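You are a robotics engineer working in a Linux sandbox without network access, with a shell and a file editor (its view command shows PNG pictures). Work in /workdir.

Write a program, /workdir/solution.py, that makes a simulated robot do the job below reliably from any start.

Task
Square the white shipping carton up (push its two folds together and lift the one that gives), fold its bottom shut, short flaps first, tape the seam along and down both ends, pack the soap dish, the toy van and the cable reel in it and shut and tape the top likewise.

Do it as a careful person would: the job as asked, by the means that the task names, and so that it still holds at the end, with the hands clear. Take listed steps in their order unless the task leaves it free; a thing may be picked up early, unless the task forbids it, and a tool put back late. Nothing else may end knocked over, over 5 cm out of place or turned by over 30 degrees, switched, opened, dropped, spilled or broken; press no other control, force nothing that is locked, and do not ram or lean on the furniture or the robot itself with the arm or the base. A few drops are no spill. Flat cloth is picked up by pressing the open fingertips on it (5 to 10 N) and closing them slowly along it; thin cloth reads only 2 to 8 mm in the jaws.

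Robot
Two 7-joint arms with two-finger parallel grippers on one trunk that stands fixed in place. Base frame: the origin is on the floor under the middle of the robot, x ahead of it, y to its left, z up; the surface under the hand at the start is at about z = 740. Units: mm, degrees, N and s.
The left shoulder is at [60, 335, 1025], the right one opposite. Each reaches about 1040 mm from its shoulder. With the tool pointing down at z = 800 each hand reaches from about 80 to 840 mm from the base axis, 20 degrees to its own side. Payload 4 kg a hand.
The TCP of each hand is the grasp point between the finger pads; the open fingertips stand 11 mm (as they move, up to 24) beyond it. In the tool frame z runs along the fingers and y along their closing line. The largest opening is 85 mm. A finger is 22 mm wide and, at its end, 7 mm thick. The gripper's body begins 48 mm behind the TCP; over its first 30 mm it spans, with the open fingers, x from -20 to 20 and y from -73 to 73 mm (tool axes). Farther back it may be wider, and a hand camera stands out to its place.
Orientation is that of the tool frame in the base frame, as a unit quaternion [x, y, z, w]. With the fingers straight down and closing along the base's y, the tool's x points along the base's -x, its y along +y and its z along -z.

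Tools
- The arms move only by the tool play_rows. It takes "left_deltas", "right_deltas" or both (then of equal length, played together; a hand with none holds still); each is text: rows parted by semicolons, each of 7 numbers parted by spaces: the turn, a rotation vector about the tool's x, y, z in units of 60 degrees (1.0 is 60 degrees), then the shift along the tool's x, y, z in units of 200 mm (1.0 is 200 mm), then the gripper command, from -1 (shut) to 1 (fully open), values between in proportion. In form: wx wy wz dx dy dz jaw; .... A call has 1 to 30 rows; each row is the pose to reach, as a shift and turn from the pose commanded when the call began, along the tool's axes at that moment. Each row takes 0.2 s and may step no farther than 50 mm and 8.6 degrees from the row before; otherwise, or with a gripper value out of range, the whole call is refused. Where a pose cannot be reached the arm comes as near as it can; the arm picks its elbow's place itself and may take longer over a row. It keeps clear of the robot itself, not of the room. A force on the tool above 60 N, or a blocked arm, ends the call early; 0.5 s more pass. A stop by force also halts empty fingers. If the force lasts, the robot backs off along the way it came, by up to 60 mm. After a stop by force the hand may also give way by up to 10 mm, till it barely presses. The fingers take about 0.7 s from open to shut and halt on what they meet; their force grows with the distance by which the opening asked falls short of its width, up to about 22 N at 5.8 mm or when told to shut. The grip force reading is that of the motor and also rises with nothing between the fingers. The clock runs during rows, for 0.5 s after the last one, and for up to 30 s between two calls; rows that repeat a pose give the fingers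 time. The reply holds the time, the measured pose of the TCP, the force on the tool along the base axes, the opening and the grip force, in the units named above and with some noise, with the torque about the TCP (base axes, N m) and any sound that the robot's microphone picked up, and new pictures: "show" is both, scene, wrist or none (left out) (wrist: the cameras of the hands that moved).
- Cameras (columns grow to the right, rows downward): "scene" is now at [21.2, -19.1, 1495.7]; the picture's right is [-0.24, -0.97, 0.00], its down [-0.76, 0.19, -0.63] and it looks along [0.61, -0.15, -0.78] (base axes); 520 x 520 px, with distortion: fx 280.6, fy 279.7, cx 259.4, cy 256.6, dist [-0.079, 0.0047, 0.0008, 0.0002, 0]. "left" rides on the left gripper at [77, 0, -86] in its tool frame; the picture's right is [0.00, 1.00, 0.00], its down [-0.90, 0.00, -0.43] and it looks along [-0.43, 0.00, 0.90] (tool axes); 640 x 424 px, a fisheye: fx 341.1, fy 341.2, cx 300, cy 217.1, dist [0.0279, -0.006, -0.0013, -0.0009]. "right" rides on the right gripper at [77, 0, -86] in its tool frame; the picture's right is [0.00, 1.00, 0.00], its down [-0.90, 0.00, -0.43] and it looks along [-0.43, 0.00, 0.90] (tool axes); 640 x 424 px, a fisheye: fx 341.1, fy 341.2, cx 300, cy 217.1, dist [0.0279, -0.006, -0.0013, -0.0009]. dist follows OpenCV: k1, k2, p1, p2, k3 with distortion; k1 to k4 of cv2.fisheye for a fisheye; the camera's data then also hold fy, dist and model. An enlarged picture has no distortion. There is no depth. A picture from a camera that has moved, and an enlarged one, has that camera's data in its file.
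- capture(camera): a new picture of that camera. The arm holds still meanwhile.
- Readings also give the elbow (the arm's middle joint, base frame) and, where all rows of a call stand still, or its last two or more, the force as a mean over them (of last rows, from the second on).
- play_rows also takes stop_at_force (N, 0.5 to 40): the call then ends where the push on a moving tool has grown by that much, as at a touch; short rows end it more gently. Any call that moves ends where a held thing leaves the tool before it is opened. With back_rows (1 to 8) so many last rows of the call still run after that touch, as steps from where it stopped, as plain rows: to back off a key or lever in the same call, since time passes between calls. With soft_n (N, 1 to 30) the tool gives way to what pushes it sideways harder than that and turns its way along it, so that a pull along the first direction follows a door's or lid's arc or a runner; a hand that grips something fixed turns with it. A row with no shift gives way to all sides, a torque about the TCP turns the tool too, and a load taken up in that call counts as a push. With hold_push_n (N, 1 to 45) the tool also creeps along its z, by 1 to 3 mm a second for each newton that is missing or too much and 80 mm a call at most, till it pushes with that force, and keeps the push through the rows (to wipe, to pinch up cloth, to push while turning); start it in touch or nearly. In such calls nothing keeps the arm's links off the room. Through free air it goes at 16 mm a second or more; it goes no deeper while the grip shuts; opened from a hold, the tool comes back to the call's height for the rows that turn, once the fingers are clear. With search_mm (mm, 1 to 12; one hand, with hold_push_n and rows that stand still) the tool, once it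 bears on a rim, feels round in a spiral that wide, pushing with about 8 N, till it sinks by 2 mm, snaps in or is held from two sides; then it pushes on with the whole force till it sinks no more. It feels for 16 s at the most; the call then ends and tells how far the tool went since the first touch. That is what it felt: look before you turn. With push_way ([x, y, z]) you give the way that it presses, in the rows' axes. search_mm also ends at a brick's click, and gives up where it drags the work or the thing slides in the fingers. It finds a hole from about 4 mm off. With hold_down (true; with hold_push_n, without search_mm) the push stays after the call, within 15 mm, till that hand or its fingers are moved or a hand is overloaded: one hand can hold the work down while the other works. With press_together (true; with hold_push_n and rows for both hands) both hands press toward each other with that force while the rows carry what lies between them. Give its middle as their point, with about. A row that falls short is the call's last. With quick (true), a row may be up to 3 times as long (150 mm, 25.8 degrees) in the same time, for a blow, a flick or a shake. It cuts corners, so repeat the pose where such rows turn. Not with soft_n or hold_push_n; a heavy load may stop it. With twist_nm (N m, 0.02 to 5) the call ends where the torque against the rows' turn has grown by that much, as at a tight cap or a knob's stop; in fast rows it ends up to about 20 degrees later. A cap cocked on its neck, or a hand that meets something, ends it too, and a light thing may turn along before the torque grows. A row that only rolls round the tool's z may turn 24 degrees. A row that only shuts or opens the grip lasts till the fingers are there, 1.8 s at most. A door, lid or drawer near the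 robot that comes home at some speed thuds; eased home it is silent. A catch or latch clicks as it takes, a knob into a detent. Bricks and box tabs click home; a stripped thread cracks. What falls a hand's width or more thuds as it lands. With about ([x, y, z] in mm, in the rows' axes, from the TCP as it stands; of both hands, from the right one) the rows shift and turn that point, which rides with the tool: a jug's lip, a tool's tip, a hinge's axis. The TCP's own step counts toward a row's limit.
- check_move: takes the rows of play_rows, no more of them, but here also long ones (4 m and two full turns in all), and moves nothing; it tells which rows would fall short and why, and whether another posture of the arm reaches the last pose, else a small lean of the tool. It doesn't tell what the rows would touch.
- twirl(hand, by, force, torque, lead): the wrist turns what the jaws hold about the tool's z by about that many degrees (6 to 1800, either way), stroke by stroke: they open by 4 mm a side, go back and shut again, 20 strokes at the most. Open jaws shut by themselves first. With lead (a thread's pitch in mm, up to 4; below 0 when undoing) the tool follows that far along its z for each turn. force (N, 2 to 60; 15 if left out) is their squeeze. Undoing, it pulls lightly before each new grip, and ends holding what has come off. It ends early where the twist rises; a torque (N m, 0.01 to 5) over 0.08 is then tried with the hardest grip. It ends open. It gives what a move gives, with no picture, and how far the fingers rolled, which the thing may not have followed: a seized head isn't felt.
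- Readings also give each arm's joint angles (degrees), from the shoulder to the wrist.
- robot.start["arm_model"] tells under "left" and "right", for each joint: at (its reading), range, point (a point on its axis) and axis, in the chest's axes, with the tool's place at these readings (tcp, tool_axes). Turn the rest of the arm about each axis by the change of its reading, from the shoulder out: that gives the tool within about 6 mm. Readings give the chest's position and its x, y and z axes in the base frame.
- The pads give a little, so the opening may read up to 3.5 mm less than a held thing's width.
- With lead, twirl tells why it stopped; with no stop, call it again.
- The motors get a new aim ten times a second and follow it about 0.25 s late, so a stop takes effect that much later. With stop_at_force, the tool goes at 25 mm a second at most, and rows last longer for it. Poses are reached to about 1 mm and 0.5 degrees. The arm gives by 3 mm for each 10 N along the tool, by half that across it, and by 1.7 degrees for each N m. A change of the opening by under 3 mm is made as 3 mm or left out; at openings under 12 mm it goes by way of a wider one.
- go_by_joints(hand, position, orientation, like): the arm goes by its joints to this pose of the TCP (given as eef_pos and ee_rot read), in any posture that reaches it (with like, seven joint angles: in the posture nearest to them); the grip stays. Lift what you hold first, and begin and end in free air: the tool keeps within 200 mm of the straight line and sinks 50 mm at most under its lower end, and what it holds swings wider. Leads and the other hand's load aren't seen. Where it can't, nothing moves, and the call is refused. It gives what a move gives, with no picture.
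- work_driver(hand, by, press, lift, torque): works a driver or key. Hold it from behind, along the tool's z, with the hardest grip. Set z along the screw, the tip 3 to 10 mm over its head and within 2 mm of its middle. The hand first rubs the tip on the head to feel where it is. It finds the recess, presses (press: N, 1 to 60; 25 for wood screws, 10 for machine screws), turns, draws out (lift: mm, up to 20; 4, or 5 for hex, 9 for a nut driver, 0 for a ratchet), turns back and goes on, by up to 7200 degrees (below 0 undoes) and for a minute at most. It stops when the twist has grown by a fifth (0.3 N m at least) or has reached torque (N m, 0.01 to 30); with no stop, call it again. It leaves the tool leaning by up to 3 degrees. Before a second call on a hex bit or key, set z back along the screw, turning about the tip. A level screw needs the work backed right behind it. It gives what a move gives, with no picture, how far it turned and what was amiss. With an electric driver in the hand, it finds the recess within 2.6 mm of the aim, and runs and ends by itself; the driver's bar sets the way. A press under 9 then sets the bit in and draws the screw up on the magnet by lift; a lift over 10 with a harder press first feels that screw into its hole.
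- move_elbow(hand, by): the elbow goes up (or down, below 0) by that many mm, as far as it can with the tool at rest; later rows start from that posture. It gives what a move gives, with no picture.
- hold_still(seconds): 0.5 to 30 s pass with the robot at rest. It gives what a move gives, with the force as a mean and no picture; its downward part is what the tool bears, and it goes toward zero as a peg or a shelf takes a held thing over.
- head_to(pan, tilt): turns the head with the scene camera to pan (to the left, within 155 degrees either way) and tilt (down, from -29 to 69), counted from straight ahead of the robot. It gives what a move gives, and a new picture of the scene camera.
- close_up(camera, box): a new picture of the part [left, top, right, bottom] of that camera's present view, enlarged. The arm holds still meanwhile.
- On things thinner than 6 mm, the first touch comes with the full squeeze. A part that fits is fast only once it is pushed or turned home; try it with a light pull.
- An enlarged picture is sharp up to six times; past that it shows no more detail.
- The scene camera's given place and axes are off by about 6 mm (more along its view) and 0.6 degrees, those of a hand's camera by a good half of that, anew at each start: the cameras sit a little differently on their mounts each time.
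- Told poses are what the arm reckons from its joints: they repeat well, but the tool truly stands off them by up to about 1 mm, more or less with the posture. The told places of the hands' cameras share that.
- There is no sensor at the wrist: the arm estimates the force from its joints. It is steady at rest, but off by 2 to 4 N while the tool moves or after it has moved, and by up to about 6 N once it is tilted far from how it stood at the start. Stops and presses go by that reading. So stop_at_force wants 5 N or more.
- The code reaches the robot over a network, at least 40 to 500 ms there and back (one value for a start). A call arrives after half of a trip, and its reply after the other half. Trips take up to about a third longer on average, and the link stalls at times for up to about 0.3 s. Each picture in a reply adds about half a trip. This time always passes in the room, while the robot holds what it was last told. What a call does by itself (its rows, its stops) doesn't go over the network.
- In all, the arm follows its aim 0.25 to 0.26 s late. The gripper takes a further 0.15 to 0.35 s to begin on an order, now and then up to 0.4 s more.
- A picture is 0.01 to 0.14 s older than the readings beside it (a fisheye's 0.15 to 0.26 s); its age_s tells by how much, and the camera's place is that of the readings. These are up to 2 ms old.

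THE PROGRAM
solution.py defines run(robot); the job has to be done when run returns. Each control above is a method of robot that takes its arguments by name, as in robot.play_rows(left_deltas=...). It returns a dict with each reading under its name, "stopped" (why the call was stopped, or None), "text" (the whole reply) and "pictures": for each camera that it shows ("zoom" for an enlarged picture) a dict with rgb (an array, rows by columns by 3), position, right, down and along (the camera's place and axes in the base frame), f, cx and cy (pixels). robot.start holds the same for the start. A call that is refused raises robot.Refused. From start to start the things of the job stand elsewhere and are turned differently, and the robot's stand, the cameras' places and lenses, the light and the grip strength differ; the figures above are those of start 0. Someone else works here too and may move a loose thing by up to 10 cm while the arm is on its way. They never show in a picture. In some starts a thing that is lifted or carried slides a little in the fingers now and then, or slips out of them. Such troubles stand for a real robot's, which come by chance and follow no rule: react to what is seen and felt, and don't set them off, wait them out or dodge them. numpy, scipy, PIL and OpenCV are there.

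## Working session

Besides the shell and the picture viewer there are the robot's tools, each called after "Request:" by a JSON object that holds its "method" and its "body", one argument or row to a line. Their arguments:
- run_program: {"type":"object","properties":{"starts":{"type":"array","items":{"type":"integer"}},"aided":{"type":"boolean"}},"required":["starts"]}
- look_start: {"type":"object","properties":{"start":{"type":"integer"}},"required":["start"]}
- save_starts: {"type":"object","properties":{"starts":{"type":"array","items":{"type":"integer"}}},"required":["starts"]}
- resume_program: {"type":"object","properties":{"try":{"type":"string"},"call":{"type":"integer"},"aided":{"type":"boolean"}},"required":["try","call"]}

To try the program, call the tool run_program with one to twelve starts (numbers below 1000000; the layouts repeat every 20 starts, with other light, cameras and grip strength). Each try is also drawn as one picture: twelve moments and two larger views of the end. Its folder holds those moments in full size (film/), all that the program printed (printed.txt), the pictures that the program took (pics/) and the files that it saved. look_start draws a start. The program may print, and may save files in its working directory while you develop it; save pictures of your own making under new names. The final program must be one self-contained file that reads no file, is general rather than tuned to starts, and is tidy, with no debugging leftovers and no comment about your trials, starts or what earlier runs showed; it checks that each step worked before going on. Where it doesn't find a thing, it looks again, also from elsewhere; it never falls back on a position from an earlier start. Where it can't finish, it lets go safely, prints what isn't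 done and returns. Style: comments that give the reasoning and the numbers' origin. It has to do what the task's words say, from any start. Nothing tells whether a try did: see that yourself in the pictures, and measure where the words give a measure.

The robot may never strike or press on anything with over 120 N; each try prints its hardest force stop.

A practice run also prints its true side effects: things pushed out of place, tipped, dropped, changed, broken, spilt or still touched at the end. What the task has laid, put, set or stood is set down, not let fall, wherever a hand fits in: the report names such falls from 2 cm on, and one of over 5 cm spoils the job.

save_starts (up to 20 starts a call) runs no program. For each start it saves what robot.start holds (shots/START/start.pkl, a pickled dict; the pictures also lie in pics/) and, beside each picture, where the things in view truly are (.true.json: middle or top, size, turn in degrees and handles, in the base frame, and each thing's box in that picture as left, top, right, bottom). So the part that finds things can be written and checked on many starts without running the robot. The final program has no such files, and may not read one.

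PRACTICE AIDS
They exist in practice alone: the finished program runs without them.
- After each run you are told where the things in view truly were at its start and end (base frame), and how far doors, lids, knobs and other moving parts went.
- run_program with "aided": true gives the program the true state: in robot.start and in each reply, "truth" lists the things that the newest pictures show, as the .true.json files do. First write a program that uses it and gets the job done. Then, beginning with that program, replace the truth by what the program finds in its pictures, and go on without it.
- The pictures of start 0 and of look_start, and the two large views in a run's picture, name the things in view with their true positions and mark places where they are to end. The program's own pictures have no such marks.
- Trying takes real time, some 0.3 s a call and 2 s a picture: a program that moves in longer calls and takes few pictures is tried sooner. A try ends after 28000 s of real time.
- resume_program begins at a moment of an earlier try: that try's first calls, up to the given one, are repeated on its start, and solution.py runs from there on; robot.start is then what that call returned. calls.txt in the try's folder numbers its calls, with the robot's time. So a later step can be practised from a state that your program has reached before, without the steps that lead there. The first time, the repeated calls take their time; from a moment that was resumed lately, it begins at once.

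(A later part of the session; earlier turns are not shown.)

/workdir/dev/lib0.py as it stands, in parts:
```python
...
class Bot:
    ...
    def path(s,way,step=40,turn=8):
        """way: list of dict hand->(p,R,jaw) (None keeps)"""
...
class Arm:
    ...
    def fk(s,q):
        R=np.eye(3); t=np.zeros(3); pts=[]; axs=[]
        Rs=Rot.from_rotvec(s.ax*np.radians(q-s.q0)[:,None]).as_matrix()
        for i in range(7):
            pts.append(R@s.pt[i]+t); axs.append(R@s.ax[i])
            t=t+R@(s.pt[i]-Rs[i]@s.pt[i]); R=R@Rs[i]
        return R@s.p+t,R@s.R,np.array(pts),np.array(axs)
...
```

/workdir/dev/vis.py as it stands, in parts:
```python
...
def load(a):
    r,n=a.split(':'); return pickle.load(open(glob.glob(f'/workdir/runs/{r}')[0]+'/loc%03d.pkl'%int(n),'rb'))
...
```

```bash
cd /workdir; sed -n 80,200p dev/lib0.py; python3 - <<'E'
import pickle
s=pickle.load(open('shots/0/start.pkl','rb'))
print([k for k in s]); print(s['arm_model']['left']); print(s['chest position'],s['chest axes'])
s2=pickle.load(open('shots/5/start.pkl','rb')); print(s2['arm_model']['left']);print(s2['chest position'],s2['chest axes'])
E
cat dev/mock.py
```

```text
    def go(s,*way,step=40,turn=8,**kw): return s.play(s.path(way,step,turn),**kw)
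    def move(s,h,p=None,R=None,jaw=None,n=1,**kw): return s.go({h:(p,R,jaw),'n':n},**kw)
    def grip(s,h,jaw,n=4): return s.move(h,jaw=jaw,n=n)
    def byjoints(s,h,p,R,like=None):
        a=dict(hand=h,position=[float(v) for v in p],orientation=[float(v) for v in Rot.from_matrix(R).as_quat()])
        if like is not None: a['like']=[float(v) for v in like]
        r=s.take(s.r.go_by_joints(**a)); s.sync(h); return r
    def shot(s,c): return s.take(s.r.capture(camera=c))['pictures'][c]
    def zoom(s,c,box): return s.take(s.r.close_up(camera=c,box=[int(v) for v in box]))['pictures']['zoom']
    def still(s,t=0.5): return s.take(s.r.hold_still(seconds=t))
    def say(s,tag=''):
        o=tag+' t=%.0f'%s.last['time']
        for h in HANDS:
            p,R=s.pose(h); o+=' | %s p%s e%s F%s w%.1f'%(h[0].upper(),p,p-s.cmd[h][0],s.force(h),s.width(h))
        print(o)
def campose(eye,target,upish):
    """tool pose so that hand camera at eye looks at target; upish ~ tool x"""
    a=unit(np.asarray(target,float)-eye); F=frame(a,x=upish); R=F@frame(CAM_A,y=Y).T
    return eye-R@CAM_P,R
def project(c,P):
    d=np.asarray(P,float)-c['position']; x=d@c['right']; y=d@c['down']; z=d@c['along']
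    k=c.get('dist'); m=c.get('model')
    if m=='fisheye':
        r=np.hypot(x,y); t=np.arctan2(r,z); td=t*(1+k[0]*t**2+k[1]*t**4+k[2]*t**6+k[3]*t**8); sc=td/np.maximum(r,1e-9); a,b=x*sc,y*sc
    elif k is not None:
        a,b=x/z,y/z; r2=a*a+b*b; g=1+k[0]*r2+k[1]*r2*r2+k[4]*r2**3
        a,b=a*g+2*k[2]*a*b+k[3]*(r2+2*a*a),b*g+k[2]*(r2+2*b*b)+2*k[3]*a*b
    else: a,b=x/z,y/z
    return np.stack([c['cx']+c['f']*a,c['cy']+c.get('fy',c['f'])*b],-1)
def ray(c,uv):
    uv=np.asarray(uv,float); a=(uv[...,0]-c['cx'])/c['f']; b=(uv[...,1]-c['cy'])/c.get('fy',c['f']); k=c.get('dist'); m=c.get('model')
    if m=='fisheye':
        td=np.hypot(a,b); t=td.copy()
        for _ in range(8): t=td/(1+k[0]*t**2+k[1]*t**4+k[2]*t**6+k[3]*t**8)
        sc=np.sin(t)/np.maximum(td,1e-9); x,y,z=a*sc,b*sc,np.cos(t)
    else:
        x,y=a,b
        if k is not None:
            for _ in range(12):
                r2=x*x+y*y; g=1+k[0]*r2+k[1]*r2*r2+k[4]*r2**3
                x,y=(a-2*k[2]*x*y-k[3]*(r2+2*x*x))/g,(b-k[2]*(r2+2*y*y)-2*k[3]*x*y)/g
        z=np.ones_like(x)
    d=x[...,None]*c['right']+y[...,None]*c['down']+z[...,None]*c['along']
    return d/np.linalg.norm(d,axis=-1,keepdims=True)
def onplane(c,uv,p0,n=Z):
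    d=ray(c,uv); return c['position']+d*(((np.asarray(p0,float)-c['position'])@n)/(d@n))[...,None]
class Arm:
    def __init__(s,start,h):
        m=start['arm_model'][h]; s.q0=np.array(m['at']); s.lim=np.array(m['range']); o=np.array(start['chest position']); A=np.array(start['chest axes']).T
        s.pt=np.array(m['point'])@A.T+o; s.ax=np.array([unit(a) for a in m['axis']])@A.T; s.p=A@np.array(m['tcp'])+o; s.R=A@Rot.from_matrix(np.array(m['tool_axes']).T).as_matrix()
    def fk(s,q):
        R=np.eye(3); t=np.zeros(3); pts=[]; axs=[]
        Rs=Rot.from_rotvec(s.ax*np.radians(q-s.q0)[:,None]).as_matrix()
        for i in range(7):
            pts.append(R@s.pt[i]+t); axs.append(R@s.ax[i])
            t=t+R@(s.pt[i]-Rs[i]@s.pt[i]); R=R@Rs[i]
        return R@s.p+t,R@s.R,np.array(pts),np.array(axs)
    def ik(s,p,R,q,margin=3,it=60):
        q=np.array(q,float); lo=s.lim[:,0]+margin; hi=s.lim[:,1]-margin
        for _ in range(it):
            pp,RR,pts,axs=s.fk(q); e=np.r_[(p-pp)/300,np.radians(rvec(R@RR.T))]
            if np.linalg.norm(e)<1e-3: break
            J=np.vstack([np.cross(axs,pp-pts).T/300,axs.T])
            for k in range(2):
                dq=np.degrees(J.T@np.linalg.solve(J@J.T+1e-3*np.eye(6),e))
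                bad=((q>=hi-1e-6)&(dq>0))|((q<=lo+1e-6)&(dq<0))
                if not bad.any(): break
                J=J*~bad
            q=np.clip(q+dq*min(1,15/max(np.abs(dq).max(),1e-9)),lo,hi)
        return q,np.linalg.norm(e)*300
def report(b,tag='',cam='scene',keys=None):
    b.truth={}
    if cam: b.shot(cam)
    o=tag+': '
    for k,t in b.truth.items():
        if 'now' in t and (keys is None or any(w in k for w in keys)): o+='%s=%.1f '%(''.join(w[:2] for w in k.split()),t['now'])
    for k in ('white shipping carton','inside'):
        if k in b.truth: t=b.truth[k]; o+=' %s %s yaw %s tilt %s'%(k[:6],t.get('centre',t.get('top')),t.get('yaw'),t.get('tilt'))
    print(o)
def swing_twist(R0,R1):
    D=R0.T@R1; q=Rot.from_matrix(D).as_quat(); g=np.degrees(2*np.arctan2(q[2],q[3])); g=(g+180)%360-180
    return rvec(D@rot(Z,-g)),g
def route(b,h,p1,R1,q=None,start=None):
    """way points to a pose, rolling whichever way joint 7 allows"""
    arm=b.arms[h]; p0,R0=start or b.cmd[h]; sw,g=swing_twist(R0,R1); best=None
    for gg in sorted((g,g-360,g+360),key=abs)[:2]:
        n=int(max(2,(abs(gg)+np.linalg.norm(sw))/25,np.linalg.norm(p1-p0)/100))+1; qq=b.joints(h) if q is None else q; way=[]; worst=0
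        for k in range(1,n+1):
            t=k/n; p=p0+(p1-p0)*t; R=R0@Rot.from_rotvec(np.radians(sw)*t).as_matrix()@rot(Z,gg*t)
            qq,e=arm.ik(p,R,qq); worst=max(worst,e); way.append((p,R))
        cost=worst+max(0,abs(qq[6])-165)
        if best is None or cost<best[0]-1: best=(cost,way)
        if cost<1: break
    return best[1]
def travel(b,targets,**kw):
    if not hasattr(b,'arms'): b.arms={h:Arm(b.r.start,h) for h in HANDS}
    paths={}
    for h,t in targets.items():
        j=t[2] if len(t)>2 else None
        paths[h]=b.path([{h:(p,R,j)} for p,R in route(b,h,t[0],t[1])],45,8.3)[h]
    return b.play(paths,**kw)
def peek(b,cam,P,half):
    c=b.shot(cam); uv=project(c,P); H,W=c['rgb'].shape[:2]; uv=np.clip(uv,half,[W-half,H-half]); return b.zoom(cam,[uv[0]-half,uv[1]-half,uv[0]+half,uv[1]+half])
['stopped', 'text', 'time', 'left_eef_pos', 'left_ee_rot', 'left_force', 'left_moment', 'left_grip_width', 'left_finger_force', 'left_joint angles', 'left_elbow', 'right_eef_pos', 'right_ee_rot', 'right_force', 'right_moment', 'right_grip_width', 'right_finger_force', 'right_joint angles', 'right_elbow', 'chest position', 'chest axes', 'head pan, tilt', 'pictures', 'arm_model']
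{'at': [3.31, 17.16, -31.73, 79.21, 8.97, 86.14, 145.47], 'range': [[-175.0, 175.0], [-126.0, 126.0], [-175.0, 175.0], [2.0, 145.0], [-175.0, 175.0], [-117.0, 117.0], [-175.0, 175.0]], 'point': [[60.0, 330.0, -128.4], [60.3, 335.4, 0.0], [122.6, 338.1, 201.0], [181.1, 329.3, 403.0], [348.9, 206.3, 389.9], [436.0, 146.3, 382.8], [435.8, 146.3, 215.3]], 'axis': [[0.0, 0.0, -1.0], [0.0577, 0.9983, 0.0], [0.2945, -0.017, 0.9555], [0.5508, 0.8201, -0.1551], [0.8223, -0.565, -0.0676], [0.5664, 0.8242, 0.0004], [-0.0001, 0.0006, -1.0]], 'slides': [False, False, False, False, False, False, False], 'tcp': [435.8, 146.4, 73.3], 'tool_axes': [[-1.0, -0.0005, 0.0001], [-0.0005, 1.0, 0.0006], [-0.0001, 0.0006, -1.0]]}
[0.1, -0.3, 1024.8] [[1.0, 0.0004, 0.0], [-0.0004, 1.0, 0.0], [0.0, 0.0, 1.0]]
{'at': [36.0, 23.39, 58.31, 80.83, -19.77, 86.63, -158.7], 'range': [[-175.0, 175.0], [-126.0, 126.0], [-175.0, 175.0], [2.0, 145.0], [-175.0, 175.0], [-117.0, 117.0], [-175.0, 175.0]], 'point': [[60.0, 330.0, -128.4], [63.2, 334.3, 0.0], [134.5, 290.4, 193.1], [204.1, 235.7, 384.0], [400.0, 305.6, 369.5], [498.6, 343.9, 363.2], [498.5, 343.7, 195.7]], 'axis': [[0.0, 0.0, -1.0], [0.5877, 0.8091, 0.0], [0.3212, -0.2333, 0.9178], [-0.3231, 0.8841, 0.3378], [0.93, 0.3626, -0.0596], [-0.3633, 0.9317, 0.0002], [-0.0009, -0.0001, -1.0]], 'slides': [False, False, False, False, False, False, False], 'tcp': [498.4, 343.7, 53.7], 'tool_axes': [[-1.0, 0.0, 0.0009], [0.0, 1.0, -0.0001], [-0.0009, -0.0001, -1.0]]}
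[-0.0, 0.0, 1024.8] [[1.0, 0.0004, 0.0], [-0.0004, 1.0, 0.0], [0.0, 0.0, 1.0]]
"""kinematic mock: python errors, joint limits, clearances. usage: mock.py start..."""
import os,sys,re,pickle,collections; sys.path.insert(0,'/workdir/dev')
import lib0; from lay import truth
import numpy as np, glob
src=''.join(open(f).read() for f in sorted(glob.glob('/workdir/src/?_*.py')))
exec(src.replace('raise Trouble(f"{control}','raise  Trouble(f"{control}').replace('raise Trouble(','str('))
np.set_printoptions(precision=0,suppress=True,linewidth=200)
def seg(a,b,r,n=8): return [(*(a+(b-a)*t),r) for t in np.linspace(0,1,n)]
def hand(p,R,w):
    S=[(83,0,-101,15),(-36,0,-102,19),(55,28,-153,20),(55,-28,-153,20),(0,50,-78,18),(0,-50,-78,18),(0,w/2+16,-30,15),(0,-w/2-16,-30,15)]
    return [(*(p+R@vec(*s[:3])),s[3]) for s in S]+seg(p-R[:,2]*105,p-R[:,2]*310,39)
def fingers(p,R,w): return [(*(p+R@vec(0,s*(w/2+5),z)),9) for s in(-1,1) for z in (fingertip(w)-9,-5)]
def gunpts(o,Rg):
    S=[(x,-17,0,14) for x in range(-145,0,20)]+[(38+28*cos_sin(a)[0],9.5+28*cos_sin(a)[1],0,27) for a in range(0,360,45)]+[(100,-25,0,24),(135,-45,0,18)]
    return [(*(o+Rg@vec(*s[:3])),s[3]) for s in S]
def dist(A,B):
    A=np.array(A);B=np.array(B); return (np.linalg.norm(A[:,None,:3]-B[None,:,:3],axis=2)-A[:,None,3]-B[None,:,3]).min()
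def quad(A,o,e1,e2):
    A=np.array(A); d=A[:,:3]-o; a=np.clip(d@e1/(e1@e1),0,1); b=np.clip(d@e2/(e2@e2),0,1)
    return (np.linalg.norm(d-a[:,None]*e1-b[:,None]*e2,axis=1)-A[:,3]).min()
class Mock:
    class Refused(Exception): pass
    def __init__(s,n):
        s.start=pickle.load(open(f'/workdir/shots/{n}/start.pkl','rb')); s.T={**truth((n+20)%40),**truth(n)}
        s.arm={h:lib0.Arm(s.start,h) for h in HANDS}; s.q={h:s.arm[h].q0.copy() for h in HANDS}
        s.cmd={h:(np.array(s.start[h+'_eef_pos']),Rotation.from_quat(s.start[h+'_ee_rot']).as_matrix(),85) for h in HANDS}
        s.t=0; s.calls=0; s.worst={}; s.step=''; s.job=None; s.pts={h:s.arm[h].fk(s.q[h])[2] for h in HANDS}
    def reply(s,text=''):
        s.calls+=1; r=dict(stopped=None,text=text,time=s.t,pictures=s.start['pictures'])
        for h in HANDS:
            p,R,w=s.cmd[h]; r.update({h+'_eef_pos':p,h+'_ee_rot':Rotation.from_matrix(R).as_quat(),h+'_grip_width':w or 22,h+'_force':[0,0,0],h+'_moment':[0,0,0],h+'_elbow':s.pts[h][3],h+'_joint angles':s.q[h]})
        return r
    def note(s,k,v,lim):
        if v<lim:
            f=sys._getframe(1); 
            while f.f_code.co_name not in('go',): f=f.f_back
            key=(s.step,k); 
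            if v<s.worst.get(key,(999,))[0]: s.worst[key]=(round(v),f.f_back.f_code.co_name,f.f_back.f_back.f_code.co_name,f.f_back.f_back.f_back.f_code.co_name,*(str(s.cmd[h][0])+str(s.q[h]) for h in HANDS if h in k or 'right' not in k and h=='left'))
    def check(s):
        H={h:hand(*s.cmd[h]) for h in HANDS}; F={h:fingers(*s.cmd[h]) for h in HANDS}
        A={h:seg(s.pts[h][1],s.pts[h][3],48,10)+seg(s.pts[h][3],s.pts[h][5],44,8) for h in HANDS}; G=[]
        if 'left' in s.job.hands.laden and s.cmd['left'][0][2]>900:
            p,R,_=s.cmd['left']; Rg=R@hand_on_gun(38)[1].T; G=gunpts(p-Rg@SEATED_AT,Rg)
        s.note('armarm',dist(H['left']+A['left']+G,H['right']+A['right']),25)
        if G: s.note('gun-fingers',dist(G,F['right']),15); s.note('gun-ownarm',dist(G,A['left']),15)
        l=s.T.get('carton leaflet'); al=H['left']+H['right']+F['left']+F['right']+G+A['left']+A['right']
        if l:
            d=heading(l['yaw']); n=np.cross(Z,d); n*=-np.sign(n[0]); c=vec(*l['centre'][:2],740)
            s.note('leaflet',min(quad(al,c-d*210+n*96*k,d*420,-n*96*k+Z*265) for k in(1,-1)),25)
        if 'left' not in s.job.hands.laden and 'tape' not in s.step:
            g=s.T.get('blue tape gun')
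            if g: s.note('gun',dist(H['left']+F['left'],gunpts(vec(*g['centre']),turn_by(Z*g['yaw']))),12)
        s.note('table',min(a[2]-a[3] for a in H['left']+H['right'])-740,20)
        c=s.job.carton
        if isinstance(c.shape,Box) and 'turn' not in s.step and 'move' not in s.step:
            o,u,n=c.frame(); body=H['left']+H['right']; m=999
            for out,span,half,hinge,ang in((u,n*SIDE,END,SHORT_HINGE,c.shape.short),(n,u*END,SIDE,LONG_HINGE,c.shape.long)):
                for k in(1,-1):
                    m=min(m,quad(body,o+k*out*half-span+Z*hinge,2*span,-Z*100)); cc,ss=cos_sin(ang)
                    if not('flaps' in s.step and (('short' in s.step)==(out is u))): m=min(m,quad(body,o+k*out*half-span+Z*hinge,2*span,70*(Z*cc-k*out*ss)))
            s.note('carton',m-2,6)
    def play_rows(s,**a):
        rows={h:[[float(v) for v in r.split()] for r in a[h+'_deltas'].split(';')] for h in HANDS if h+'_deltas' in a}
        base=dict(s.cmd); n=len(next(iter(rows.values()))); assert n<=30
        for i in range(n):
            for h in rows:
                r=np.array(rows[h][i]); p0,R0,_=base[h]; p=p0+R0@r[3:6]*200; R=R0@turn_by(r[:3]*60); pp,RR,_=s.cmd[h]
                assert np.linalg.norm(p-pp)<=50 and np.linalg.norm(turn_of(RR.T@R))<=8.6,(np.linalg.norm(p-pp),np.linalg.norm(turn_of(RR.T@R)))
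                s.cmd[h]=(p,R,(r[6]+1)*42.5); q=s.q[h].copy(); q[2]+=np.clip(0.15*((-35 if h=='left' else -35)-q[2]),-4,4)*0
                s.q[h],e=s.arm[h].ik(p,R,q,it=25); s.pts[h]=s.arm[h].fk(s.q[h])[2]
                s.note('ik-'+h,-e,-3); s.note('wrist-'+h,np.linalg.norm(p-R[:,2]*310-SHOULDER[h]),258); s.note('j7-'+h,175-abs(s.q[h][6]),8)
            s.t+=.2; s.check()
        s.t+=.7; r=s.reply('heard: rip'+(' snap' if sys._getframe(3).f_code.co_name=='cut' else ''))
        if 'stop_at_force' in a and sys._getframe(3).f_code.co_name=='lower': r['stopped']='as much as was asked'
        return r
    def go_by_joints(s,hand,position,orientation,like):
        R=Rotation.from_quat(orientation).as_matrix(); s.cmd[hand]=(np.array(position),R,s.cmd[hand][2]); s.q[hand],e=s.arm[hand].ik(np.array(position),R,np.array(like,float),it=100); s.pts[hand]=s.arm[hand].fk(s.q[hand])[2]; return s.reply()
    def hold_still(s,seconds): s.t+=seconds+.2; return s.reply()
    def capture(s,camera): s.t+=.3; return s.reply()
    def head_to(s,**a): s.t+=1; return s.reply()
def one(n):
    global locate,fit
    fit=lambda views,shape,place,reach:(place,0 if shape is job.carton.shape else 1)
    m=Mock(n); job=m.job=Job(m); Carton.feel_table=lambda s,p:(0,0)
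    def locate(views,thing,guess,reach):
        if isinstance(thing,HeldGun): m.k=getattr(m,'k',0)+1; return vec(0,0,0 if m.k%2 else 38,0)
        if thing.name!='carton':
            t=m.T.get('blue tape gun' if thing is GUN else thing.name); return vec(*t['centre'][:2],t['yaw']) if t else vec(450,400,0)
        if isinstance(thing,Tube) and guess[3]==2 and reach>200: i=m.T['inside']; y=wrap(i['yaw']+180); return vec(*(vec(*i['top'])+45*heading(y-90))[:2],y,2)
        return np.array(guess)
    o=[]
    for name,berth,step in job.steps():
        m.step='move '+name
        if berth: job.carton.bring_to(job.berths[berth])
        m.step=name+(' turn' if 'stand' in name or 'lay it' in name else ''); step()
    o.append(f'{n}: t={m.t:.0f} calls={m.calls} {job.berths} off={job.fold_offset}')
    return o[0],m.worst
if __name__=='__main__':
    from multiprocessing import Pool
    ns=[int(a) for a in sys.argv[1:]] or list(range(20)); agg=collections.defaultdict(list)
    for n,(o,w) in zip(ns,Pool(8).map(one,ns)):
        for k,v in w.items(): agg[k].append((v[0],n,*v[1:]))
    for k,v in agg.items(): 
        if re.search(os.environ.get('K','.'),k[1]): print(k,len(v),*sorted(v)[:int(os.environ.get('N',1))],sep='\n     ' if 'N' in os.environ else ' ')
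```

```bash
cd /workdir; for n in 10 4 11 3 12; do echo "== $n"; grep -n "TROUBLE\|^== " runs/042_start$n/log.txt | cut -c1-330 | tail -12; done
```

```text
== 10
238:== 12 fold the short top flaps
244:== 13 fold the long top flaps
258:== 14 tape the top
340:!! TROUBLE 361 put_back:1024 travel:520 go:1454 go:477 left hand out of reach, approached as far as the arm can: row 10 (row 10: joint 3, 7 at its end (1 is at the shoulder); short by 8.0 mm and 11.0 degrees)
342:!! TROUBLE 361 travel:524 swing_to:492 go_by_joints was refused: it found no way there; nothing moved
347:!! TROUBLE 366 put_back:1024 travel:520 go:1454 go:477 left hand out of reach, approached as far as the arm can: row 2 (row 2: joint 3, 7 at its end (1 is at the shoulder); short by 4.0 mm and 8.0 degrees)
349:!! TROUBLE 366 travel:524 swing_to:492 go_by_joints was refused: it found no way there; nothing moved
354:!! TROUBLE 371 put_back:1024 travel:520 go:1454 go:477 left hand out of reach, approached as far as the arm can: row 2 (row 2: joint 3, 7 at its end (1 is at the shoulder); short by 3.0 mm and 8.0 degrees)
357:!! TROUBLE 372 travel:525 swing_to:492 go_by_joints was refused: it found no way there; nothing moved
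360:!! TROUBLE 375 clear_up:1392 retreat:547 go:1454 go:477 left hand out of reach, approached as far as the arm can: row 4 (row 4: joint 3, 7 at its end (1 is at the shoulder); short by 10.0 mm and 0.0 degrees)
364:!! TROUBLE 378 clear_up:1392 retreat:547 go:1454 go:477 left hand out of reach, approached as far as the arm can: row 3 (row 3: joint 3, 7 at its end (1 is at the shoulder); short by 10.0 mm and 0.0 degrees)
370:!! TROUBLE 382 clear_up:1392 retreat:547 go:1454 go:477 left hand out of reach, approached as far as the arm can: row 3 (row 3: joint 3, 7 at its end (1 is at the shoulder); short by 10.0 mm and 0.0 degrees)
== 4
212:== 10 pack the toy van
232:== 11 pack the cable reel
248:== 12 fold the short top flaps
255:== 13 fold the long top flaps
269:== 14 tape the top
361:!! TROUBLE 380 put_back:1024 travel:520 go:1454 go:477 left hand out of reach, approached as far as the arm can: row 13 (row 13: joint 6, 7 at its end (1 is at the shoulder); short by 10.0 mm and 10.0 degrees)
363:!! TROUBLE 380 travel:524 swing_to:492 go_by_joints was refused: it found no way there; nothing moved
366:!! TROUBLE 383 clear_up:1392 retreat:547 go:1454 go:477 left hand out of reach, approached as far as the arm can: row 2 (row 2: joint 6, 7 at its end (1 is at the shoulder); short by 11.0 mm and 0.0 degrees)
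370:!! TROUBLE 386 clear_up:1392 retreat:547 go:1454 go:477 left hand out of reach, approached as far as the arm can: row 2 (row 2: joint 6, 7 at its end (1 is at the shoulder); short by 11.0 mm and 0.0 degrees)
374:!! TROUBLE 389 clear_up:1392 retreat:547 go:1454 go:477 left hand out of reach, approached as far as the arm can: row 2 (row 2: joint 6, 7 at its end (1 is at the shoulder); short by 11.0 mm and 0.0 degrees)
378:!! TROUBLE 392 clear_up:1392 retreat:547 go:1454 go:477 left hand out of reach, approached as far as the arm can: row 2 (row 2: joint 6, 7 at its end (1 is at the shoulder); short by 11.0 mm and 0.0 degrees)
384:!! TROUBLE 396 clear_up:1392 retreat:547 go:1454 go:477 left hand out of reach, approached as far as the arm can: row 2 (row 2: joint 6, 7 at its end (1 is at the shoulder); short by 11.0 mm and 0.0 degrees)
== 11
224:== 10 pack the toy van
244:== 11 pack the cable reel
260:== 12 fold the short top flaps
266:== 13 fold the long top flaps
280:== 14 tape the top
367:!! TROUBLE 394 put_back:1024 travel:520 go:1454 go:477 left hand out of reach, approached as far as the arm can: row 13 (row 13: joint 6, 7 at its end (1 is at the shoulder); short by 12.0 mm and 10.0 degrees)
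369:!! TROUBLE 394 travel:524 swing_to:492 go_by_joints was refused: it found no way there; nothing moved
372:!! TROUBLE 397 clear_up:1392 retreat:547 go:1454 go:477 left hand out of reach, approached as far as the arm can: row 2 (row 2: joint 6, 7 at its end (1 is at the shoulder); short by 11.0 mm and 0.0 degrees)
376:!! TROUBLE 400 clear_up:1392 retreat:547 go:1454 go:477 left hand out of reach, approached as far as the arm can: row 2 (row 2: joint 6, 7 at its end (1 is at the shoulder); short by 11.0 mm and 0.0 degrees)
380:!! TROUBLE 403 clear_up:1392 retreat:547 go:1454 go:477 left hand out of reach, approached as far as the arm can: row 2 (row 2: joint 6, 7 at its end (1 is at the shoulder); short by 11.0 mm and 0.0 degrees)
384:!! TROUBLE 406 clear_up:1392 retreat:547 go:1454 go:477 left hand out of reach, approached as far as the arm can: row 2 (row 2: joint 6, 7 at its end (1 is at the shoulder); short by 11.0 mm and 0.0 degrees)
390:!! TROUBLE 410 clear_up:1392 retreat:547 go:1454 go:477 left hand out of reach, approached as far as the arm can: row 2 (row 2: joint 6, 7 at its end (1 is at the shoulder); short by 11.0 mm and 0.0 degrees)
== 3
66:== 5 tape the bottom
157:== 6 lay it down
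172:== 7 stand it top up
182:== 8 spread the top flaps
189:== 9 pack the soap dish
199:!! TROUBLE 210 approach:584 travel:520 go:1454 go:477 right hand out of reach, approached as far as the arm can: row 6 (row 6: joint 4, 6 at its end (1 is at the shoulder); short by 4.0 mm and 3.0 degrees)
203:!! TROUBLE 212 travel:524 swing_to:492 go_by_joints was refused: it found no way there; nothing moved
206:!! TROUBLE 215 clear_up:1392 retreat:547 go:1454 go:477 right hand out of reach, approached as far as the arm can: row 3 (row 3: joint 4, 6 at its end (1 is at the shoulder); short by 12.0 mm and 2.0 degrees)
210:!! TROUBLE 218 clear_up:1392 retreat:547 go:1454 go:477 right hand out of reach, approached as far as the arm can: row 3 (row 3: joint 4, 6 at its end (1 is at the shoulder); short by 12.0 mm and 2.0 degrees)
214:!! TROUBLE 221 clear_up:1392 retreat:547 go:1454 go:477 right hand out of reach, approached as far as the arm can: row 3 (row 3: joint 4, 6 at its end (1 is at the shoulder); short by 12.0 mm and 2.0 degrees)
218:!! TROUBLE 224 clear_up:1392 retreat:547 go:1454 go:477 right hand out of reach, approached as far as the arm can: row 3 (row 3: joint 4, 6 at its end (1 is at the shoulder); short by 12.0 mm and 2.0 degrees)
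224:!! TROUBLE 228 clear_up:1392 retreat:547 go:1454 go:477 right hand out of reach, approached as far as the arm can: row 3 (row 3: joint 4, 6 at its end (1 is at the shoulder); short by 12.0 mm and 2.0 degrees)
== 12
121:!! TROUBLE 143 seat:1007 travel:520 go:1454 go:479 stopped in row 4 (left hand): the held thing left the tool; the commanded pose is now the measured one
227:== 6 lay it down
242:== 7 stand it top up
252:== 8 spread the top flaps
259:== 9 pack the soap dish
277:== 10 pack the toy van
282:!! TROUBLE 309 pack:1325 pick:1262 go:1454 go:477 right hand out of reach, approached as far as the arm can: row 13 (row 13: joint 6, 7 at its end (1 is at the shoulder); short by 1.0 mm and 5.0 degrees)
285:!! TROUBLE 310 clear_up:1392 retreat:547 go:1454 go:477 right hand out of reach, approached as far as the arm can: row 3 (row 3: joint 6, 7 at its end (1 is at the shoulder); short by 10.0 mm and 0.0 degrees)
288:!! TROUBLE 311 clear_up:1392 retreat:547 go:1454 go:477 right hand out of reach, approached as far as the arm can: row 3 (row 3: joint 6, 7 at its end (1 is at the shoulder); short by 11.0 mm and 0.0 degrees)
291:!! TROUBLE 312 clear_up:1392 retreat:547 go:1454 go:477 right hand out of reach, approached as far as the arm can: row 2 (row 2: joint 6, 7 at its end (1 is at the shoulder); short by 9.0 mm and 0.0 degrees)
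294:!! TROUBLE 313 clear_up:1392 retreat:547 go:1454 go:477 right hand out of reach, approached as far as the arm can: row 2 (row 2: joint 6, 7 at its end (1 is at the shoulder); short by 10.0 mm and 0.0 degrees)
299:!! TROUBLE 315 clear_up:1392 retreat:547 go:1454 go:477 right hand out of reach, approached as far as the arm can: row 2 (row 2: joint 6, 7 at its end (1 is at the shoulder); short by 11.0 mm and 0.0 degrees)
```

```bash
cd /workdir; python3 - <<'E'
import sys,pickle; sys.path.insert(0,'dev')
import lib0, numpy as np
s=pickle.load(open('shots/0/start.pkl','rb'))
for h in ('left','right'):
    a=lib0.Arm(s,h)
    for q in ((-38,8,-32,92,4,84,0),(-38,6,-32,82,4,95,0)):
        p,R,pts,_=a.fk(np.array(q,float)); print(h,q,p,R[:,0],R[:,2],pts[3])
E
grep -h "JOINTS" runs/042_start{6,8}/log.txt | head -20; grep -h " travel " runs/042_start6/log.txt | sed 's/e\[[^]]*\] F\[[^]]*\] M\[[^]]*\]//g' | head -70
```

```text
left (-38, 8, -32, 92, 4, 84, 0) [ 394.6  389.5 1085.4] [ 1.   0.1 -0. ] [-0. -0. -1.] [  99.6  368.7 1441.9]
left (-38, 6, -32, 82, 4, 95, 0) [ 389.   390.8 1150.7] [ 1.   0.1 -0. ] [-0.  0. -1.] [  88.1  359.7 1443.6]
right (-38, 8, -32, 92, 4, 84, 0) [ 395.  -389.9 1085.3] [ 1.  -0.1 -0. ] [-0.  0. -1.] [  99.8 -369.3 1441.9]
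right (-38, 6, -32, 82, 4, 95, 0) [ 389.3 -391.2 1150.6] [ 1.  -0.1 -0. ] [-0. -0. -1.] [  88.3 -360.3 1443.6]
2 t9 JOINTS left [401 430 1100] [-45 8 -34 89 4 84 12]
3 t14 JOINTS right [400 -330 1100] [-30 5 -33 92 3 84 -3]
32 t85 JOINTS left [400 430 1100] [-48 8 -36 89 5 84 11]
83 t203 JOINTS left [400 430 1100] [-48 8 -36 90 5 84 11]
84 t206 JOINTS right [400 -330 1100] [-32 6 -35 92 4 84 -4]
160 t370 JOINTS left [400 430 1100] [-45 8 -33 90 4 84 12]
304 t660 JOINTS left [400 430 1100] [-47 8 -36 90 5 84 12]
305 t663 JOINTS right [400 -330 1100] [-34 6 -37 92 4 84 -4]
384 t820 JOINTS left [402 417 1101] [25 6 45 92 176 -84 175]
385 t837 JOINTS left [400 430 1100] [-50 8 -39 89 5 84 10]
2 t8 JOINTS left [400 430 1100] [-48 8 -36 90 4 84 12]
29 t78 JOINTS left [400 430 1100] [-48 8 -37 89 5 84 11]
156 t361 JOINTS left [400 430 1100] [-47 8 -36 90 5 84 11]
298 t650 JOINTS left [400 430 1100] [-48 8 -37 90 5 84 11]
299 t653 JOINTS right [400 -330 1099] [-33 6 -36 92 3 84 -3]
375 t813 JOINTS left [407 417 1100] [22 7 42 91 176 -84 175]
379 t818 JOINTS left [407 416 1140] [22 6 42 84 176 -92 175]
380 t831 JOINTS left [400 430 1100] [-46 8 -34 90 4 84 12]
460 t996 JOINTS left [407 416 1100] [22 6 41 91 176 -84 175]
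461 t1009 JOINTS left [400 430 1100] [-46 8 -34 90 4 84 12]
1 t5 travel | L p[399 430 1100]  w85 q[10 6 30 91 -3 84 20] | R p[400 -330 1100]  w85 q[31 3 34 94 -2 84 3]
10 t22 travel | L p[400 430 1100]  w85 q[-45 8 -33 89 4 84 12] | R p[400 -330 1100]  w85 q[-30 5 -33 92 3 84 -3]
14 t29 travel | L p[347 143 896]  w0 q[-5 19 -38 121 6 39 -123] | R p[328 -257 904]  w0 q[-36 12 -32 131 -21 41 -73]
29 t79 travel | L p[401 432 1099]  w50 q[-74 32 -95 89 31 93 -19] | R p[400 -330 1100]  w0 q[-21 5 -23 92 2 84 -2]
31 t81 travel | L p[401 429 1100]  w50 q[-74 31 -95 89 31 94 -19]
37 t92 travel | L p[347 86 988]  w0 q[8 9 -21 112 -16 52 -108] | R p[335 -206 987]  w0 q[-19 2 -25 120 -20 58 92]
44 t110 travel | L p[455 272 957]  w40 q[-58 44 -54 104 -18 58 111] | R p[455 -63 957]  w40 q[-19 32 -33 112 -50 44 120]
51 t124 travel | L p[454 273 1006]  w40 q[-59 38 -54 101 -21 65 110] | R p[455 -63 1005]  w40 q[-28 30 -46 108 -40 46 106]
56 t132 travel | L p[455 256 1071]  w0 q[-13 13 -16 90 -12 78 -89] | R p[456 -46 1071]  w0 q[25 19 -2 81 -13 73 -115]
64 t159 travel | L p[454 251 1036]  w0 q[-13 14 -14 95 -15 71 -85] | R p[455 -42 1035]  w0 q[-3 25 -44 87 3 64 53]
71 t174 travel | L p[303 179 1075]  w0 q[2 -10 -21 110 -8 71 -128] | R p[516 -58 1075]  w0 q[26 33 3 57 -11 93 -73]
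82 t201 travel | L p[400 431 1100]  w0 q[-12 6 5 91 -0 84 17] | R p[400 -330 1100]  w0 q[2 4 3 92 -0 84 0]
85 t212 travel | L p[416 341 962]  w85 q[-52 27 -70 108 29 65 157]
94 t233 travel | L p[380 120 1150]  w22 q[7 12 -34 76 6 94 -144]
95 t234 travel | R p[400 -330 1100]  w0 q[-31 6 -35 92 4 84 -4]
99 t241 travel | R p[439 1 1221]  w0 q[12 22 -21 55 -21 95 -109]
102 t249 travel | L p[380 120 1149]  w22 q[7 12 -34 76 7 94 -145]
103 t252 travel | R p[398 -330 1100]  w0 q[-16 4 -17 92 1 84 -1]
107 t260 travel | L p[266 -76 1162]  w22 q[15 -14 -53 114 25 30 -36]
108 t264 travel | R p[461 105 1056]  w85 q[37 45 -32 43 22 97 -16]
153 t340 travel | R p[398 -330 1100]  w70 q[-17 4 -19 92 2 84 -2]
154 t346 travel | L p[454 337 907]  w22 q[128 -58 87 109 58 82 130]
159 t362 travel | L p[400 430 1100]  w55 q[104 -10 113 92 9 84 8]
161 t376 travel | L p[522 161 1041]  w85 q[-4 35 -32 65 4 90 -66] | R p[296 -41 1042]  w85 q[13 1 -40 108 5 56 138]
166 t383 travel | L p[513 163 1036]  w0 q[-6 36 -32 67 2 90 -66] | R p[299 -37 1036]  w0 q[15 -0 -38 112 4 51 -11]
173 t401 travel | L p[454 272 1006]  w40 q[-64 46 -68 101 -10 62 98] | R p[454 -63 1006]  w40 q[-42 52 -82 108 11 36 59]
180 t416 travel | L p[454 273 957]  w40 q[-63 50 -66 104 -6 56 100] | R p[454 -64 958]  w40 q[-40 53 -75 111 7 30 68]
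185 t420 travel | L p[455 273 957]  w40 q[-63 50 -65 104 -6 56 100] | R p[454 -64 957]  w40 q[-40 53 -75 111 7 30 68]
192 t435 travel | L p[455 273 937]  w40 q[-62 52 -64 105 -5 54 100] | R p[454 -63 937]  w40 q[-38 54 -71 112 3 27 73]
197 t443 travel | L p[520 105 1036]  w0 q[2 51 -61 50 32 107 124] | R p[384 105 1034]  w0 q[35 34 -54 81 53 79 85]
204 t459 travel | L p[400 430 1100]  w0 q[-39 7 -26 90 3 84 13]
206 t466 travel | R p[439 -453 914]  w77 q[-31 22 -17 107 8 52 5]
208 t468 travel | R p[442 -451 913]  w77 q[-30 23 -17 106 8 53 5]
216 t485 travel | L p[455 316 1022]  w85 q[-25 16 -20 95 -10 72 -81] | R p[472 77 962]  w54 q[22 51 -56 61 40 86 111]
230 t507 travel | R p[443 -357 919]  w54 q[-19 20 -19 108 8 52 -8]
238 t523 travel | L p[455 315 1023]  w85 q[-25 16 -20 95 -10 72 -81] | R p[472 133 968]  w32 q[31 55 -55 49 42 90 112]
255 t551 travel | R p[444 -283 915]  w71 q[-11 21 -7 110 -16 51 -78]
263 t565 travel | L p[455 315 1023]  w85 q[-24 16 -19 95 -10 72 -81] | R p[445 165 964]  w48 q[37 45 -19 59 -1 72 -114]
277 t584 travel | L p[456 257 1004]  w0 q[-17 16 -21 99 -10 66 -88] | R p[454 -44 1003]  w0 q[18 22 -14 90 -9 61 -116]
285 t612 travel | L p[455 252 967]  w0 q[-15 18 -16 104 -15 59 -82] | R p[454 -40 968]  w0 q[-7 32 -52 94 14 53 45]
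292 t630 travel | L p[303 179 1008]  w0 q[4 -7 -21 121 -8 57 -130] | R p[515 -58 1008]  w0 q[32 34 12 68 -16 83 -67]
303 t657 travel | L p[401 430 1099]  w0 q[-16 6 1 90 -0 84 17] | R p[399 -330 1100]  w0 q[11 3 12 93 -1 84 1]
306 t668 travel | L p[411 342 963]  w85 q[-54 28 -73 109 30 66 156]
315 t690 travel | L p[380 120 1150]  w22 q[7 12 -34 76 7 94 -144]
316 t691 travel | R p[400 -330 1100]  w0 q[-34 6 -37 92 4 84 -4]
320 t697 travel | R p[440 3 1223]  w0 q[12 23 -21 54 -21 95 -110]
323 t706 travel | L p[380 120 1150]  w22 q[7 12 -34 76 7 94 -145]
324 t709 travel | R p[399 -330 1098]  w0 q[-16 4 -17 93 1 83 -1]
328 t717 travel | L p[266 -76 1094]  w22 q[-6 -15 -73 122 33 18 -48]
329 t721 travel | R p[460 106 988]  w85 q[34 46 -33 55 23 85 -19]
377 t798 travel | R p[399 -330 1099]  w70 q[-16 4 -17 93 1 83 -1]
378 t804 travel | L p[457 339 910]  w22 q[14 22 21 107 170 -53 18]
383 t819 travel | L p[402 417 1092]  w55 q[25 6 45 93 175 -83 175]
386 t838 travel | L p[400 430 1100]  w55 q[-50 8 -39 89 5 84 10]
387 t845 travel | L p[522 161 974]  w85 q[-5 38 -32 74 6 79 -66] | R p[297 -42 974]  w85 q[17 6 -39 118 11 43 132]
392 t853 travel | L p[400 430 1100]  w85 q[-46 8 -34 90 4 84 12] | R p[401 -331 1101]  w85 q[-11 4 -12 92 1 84 -1]
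```

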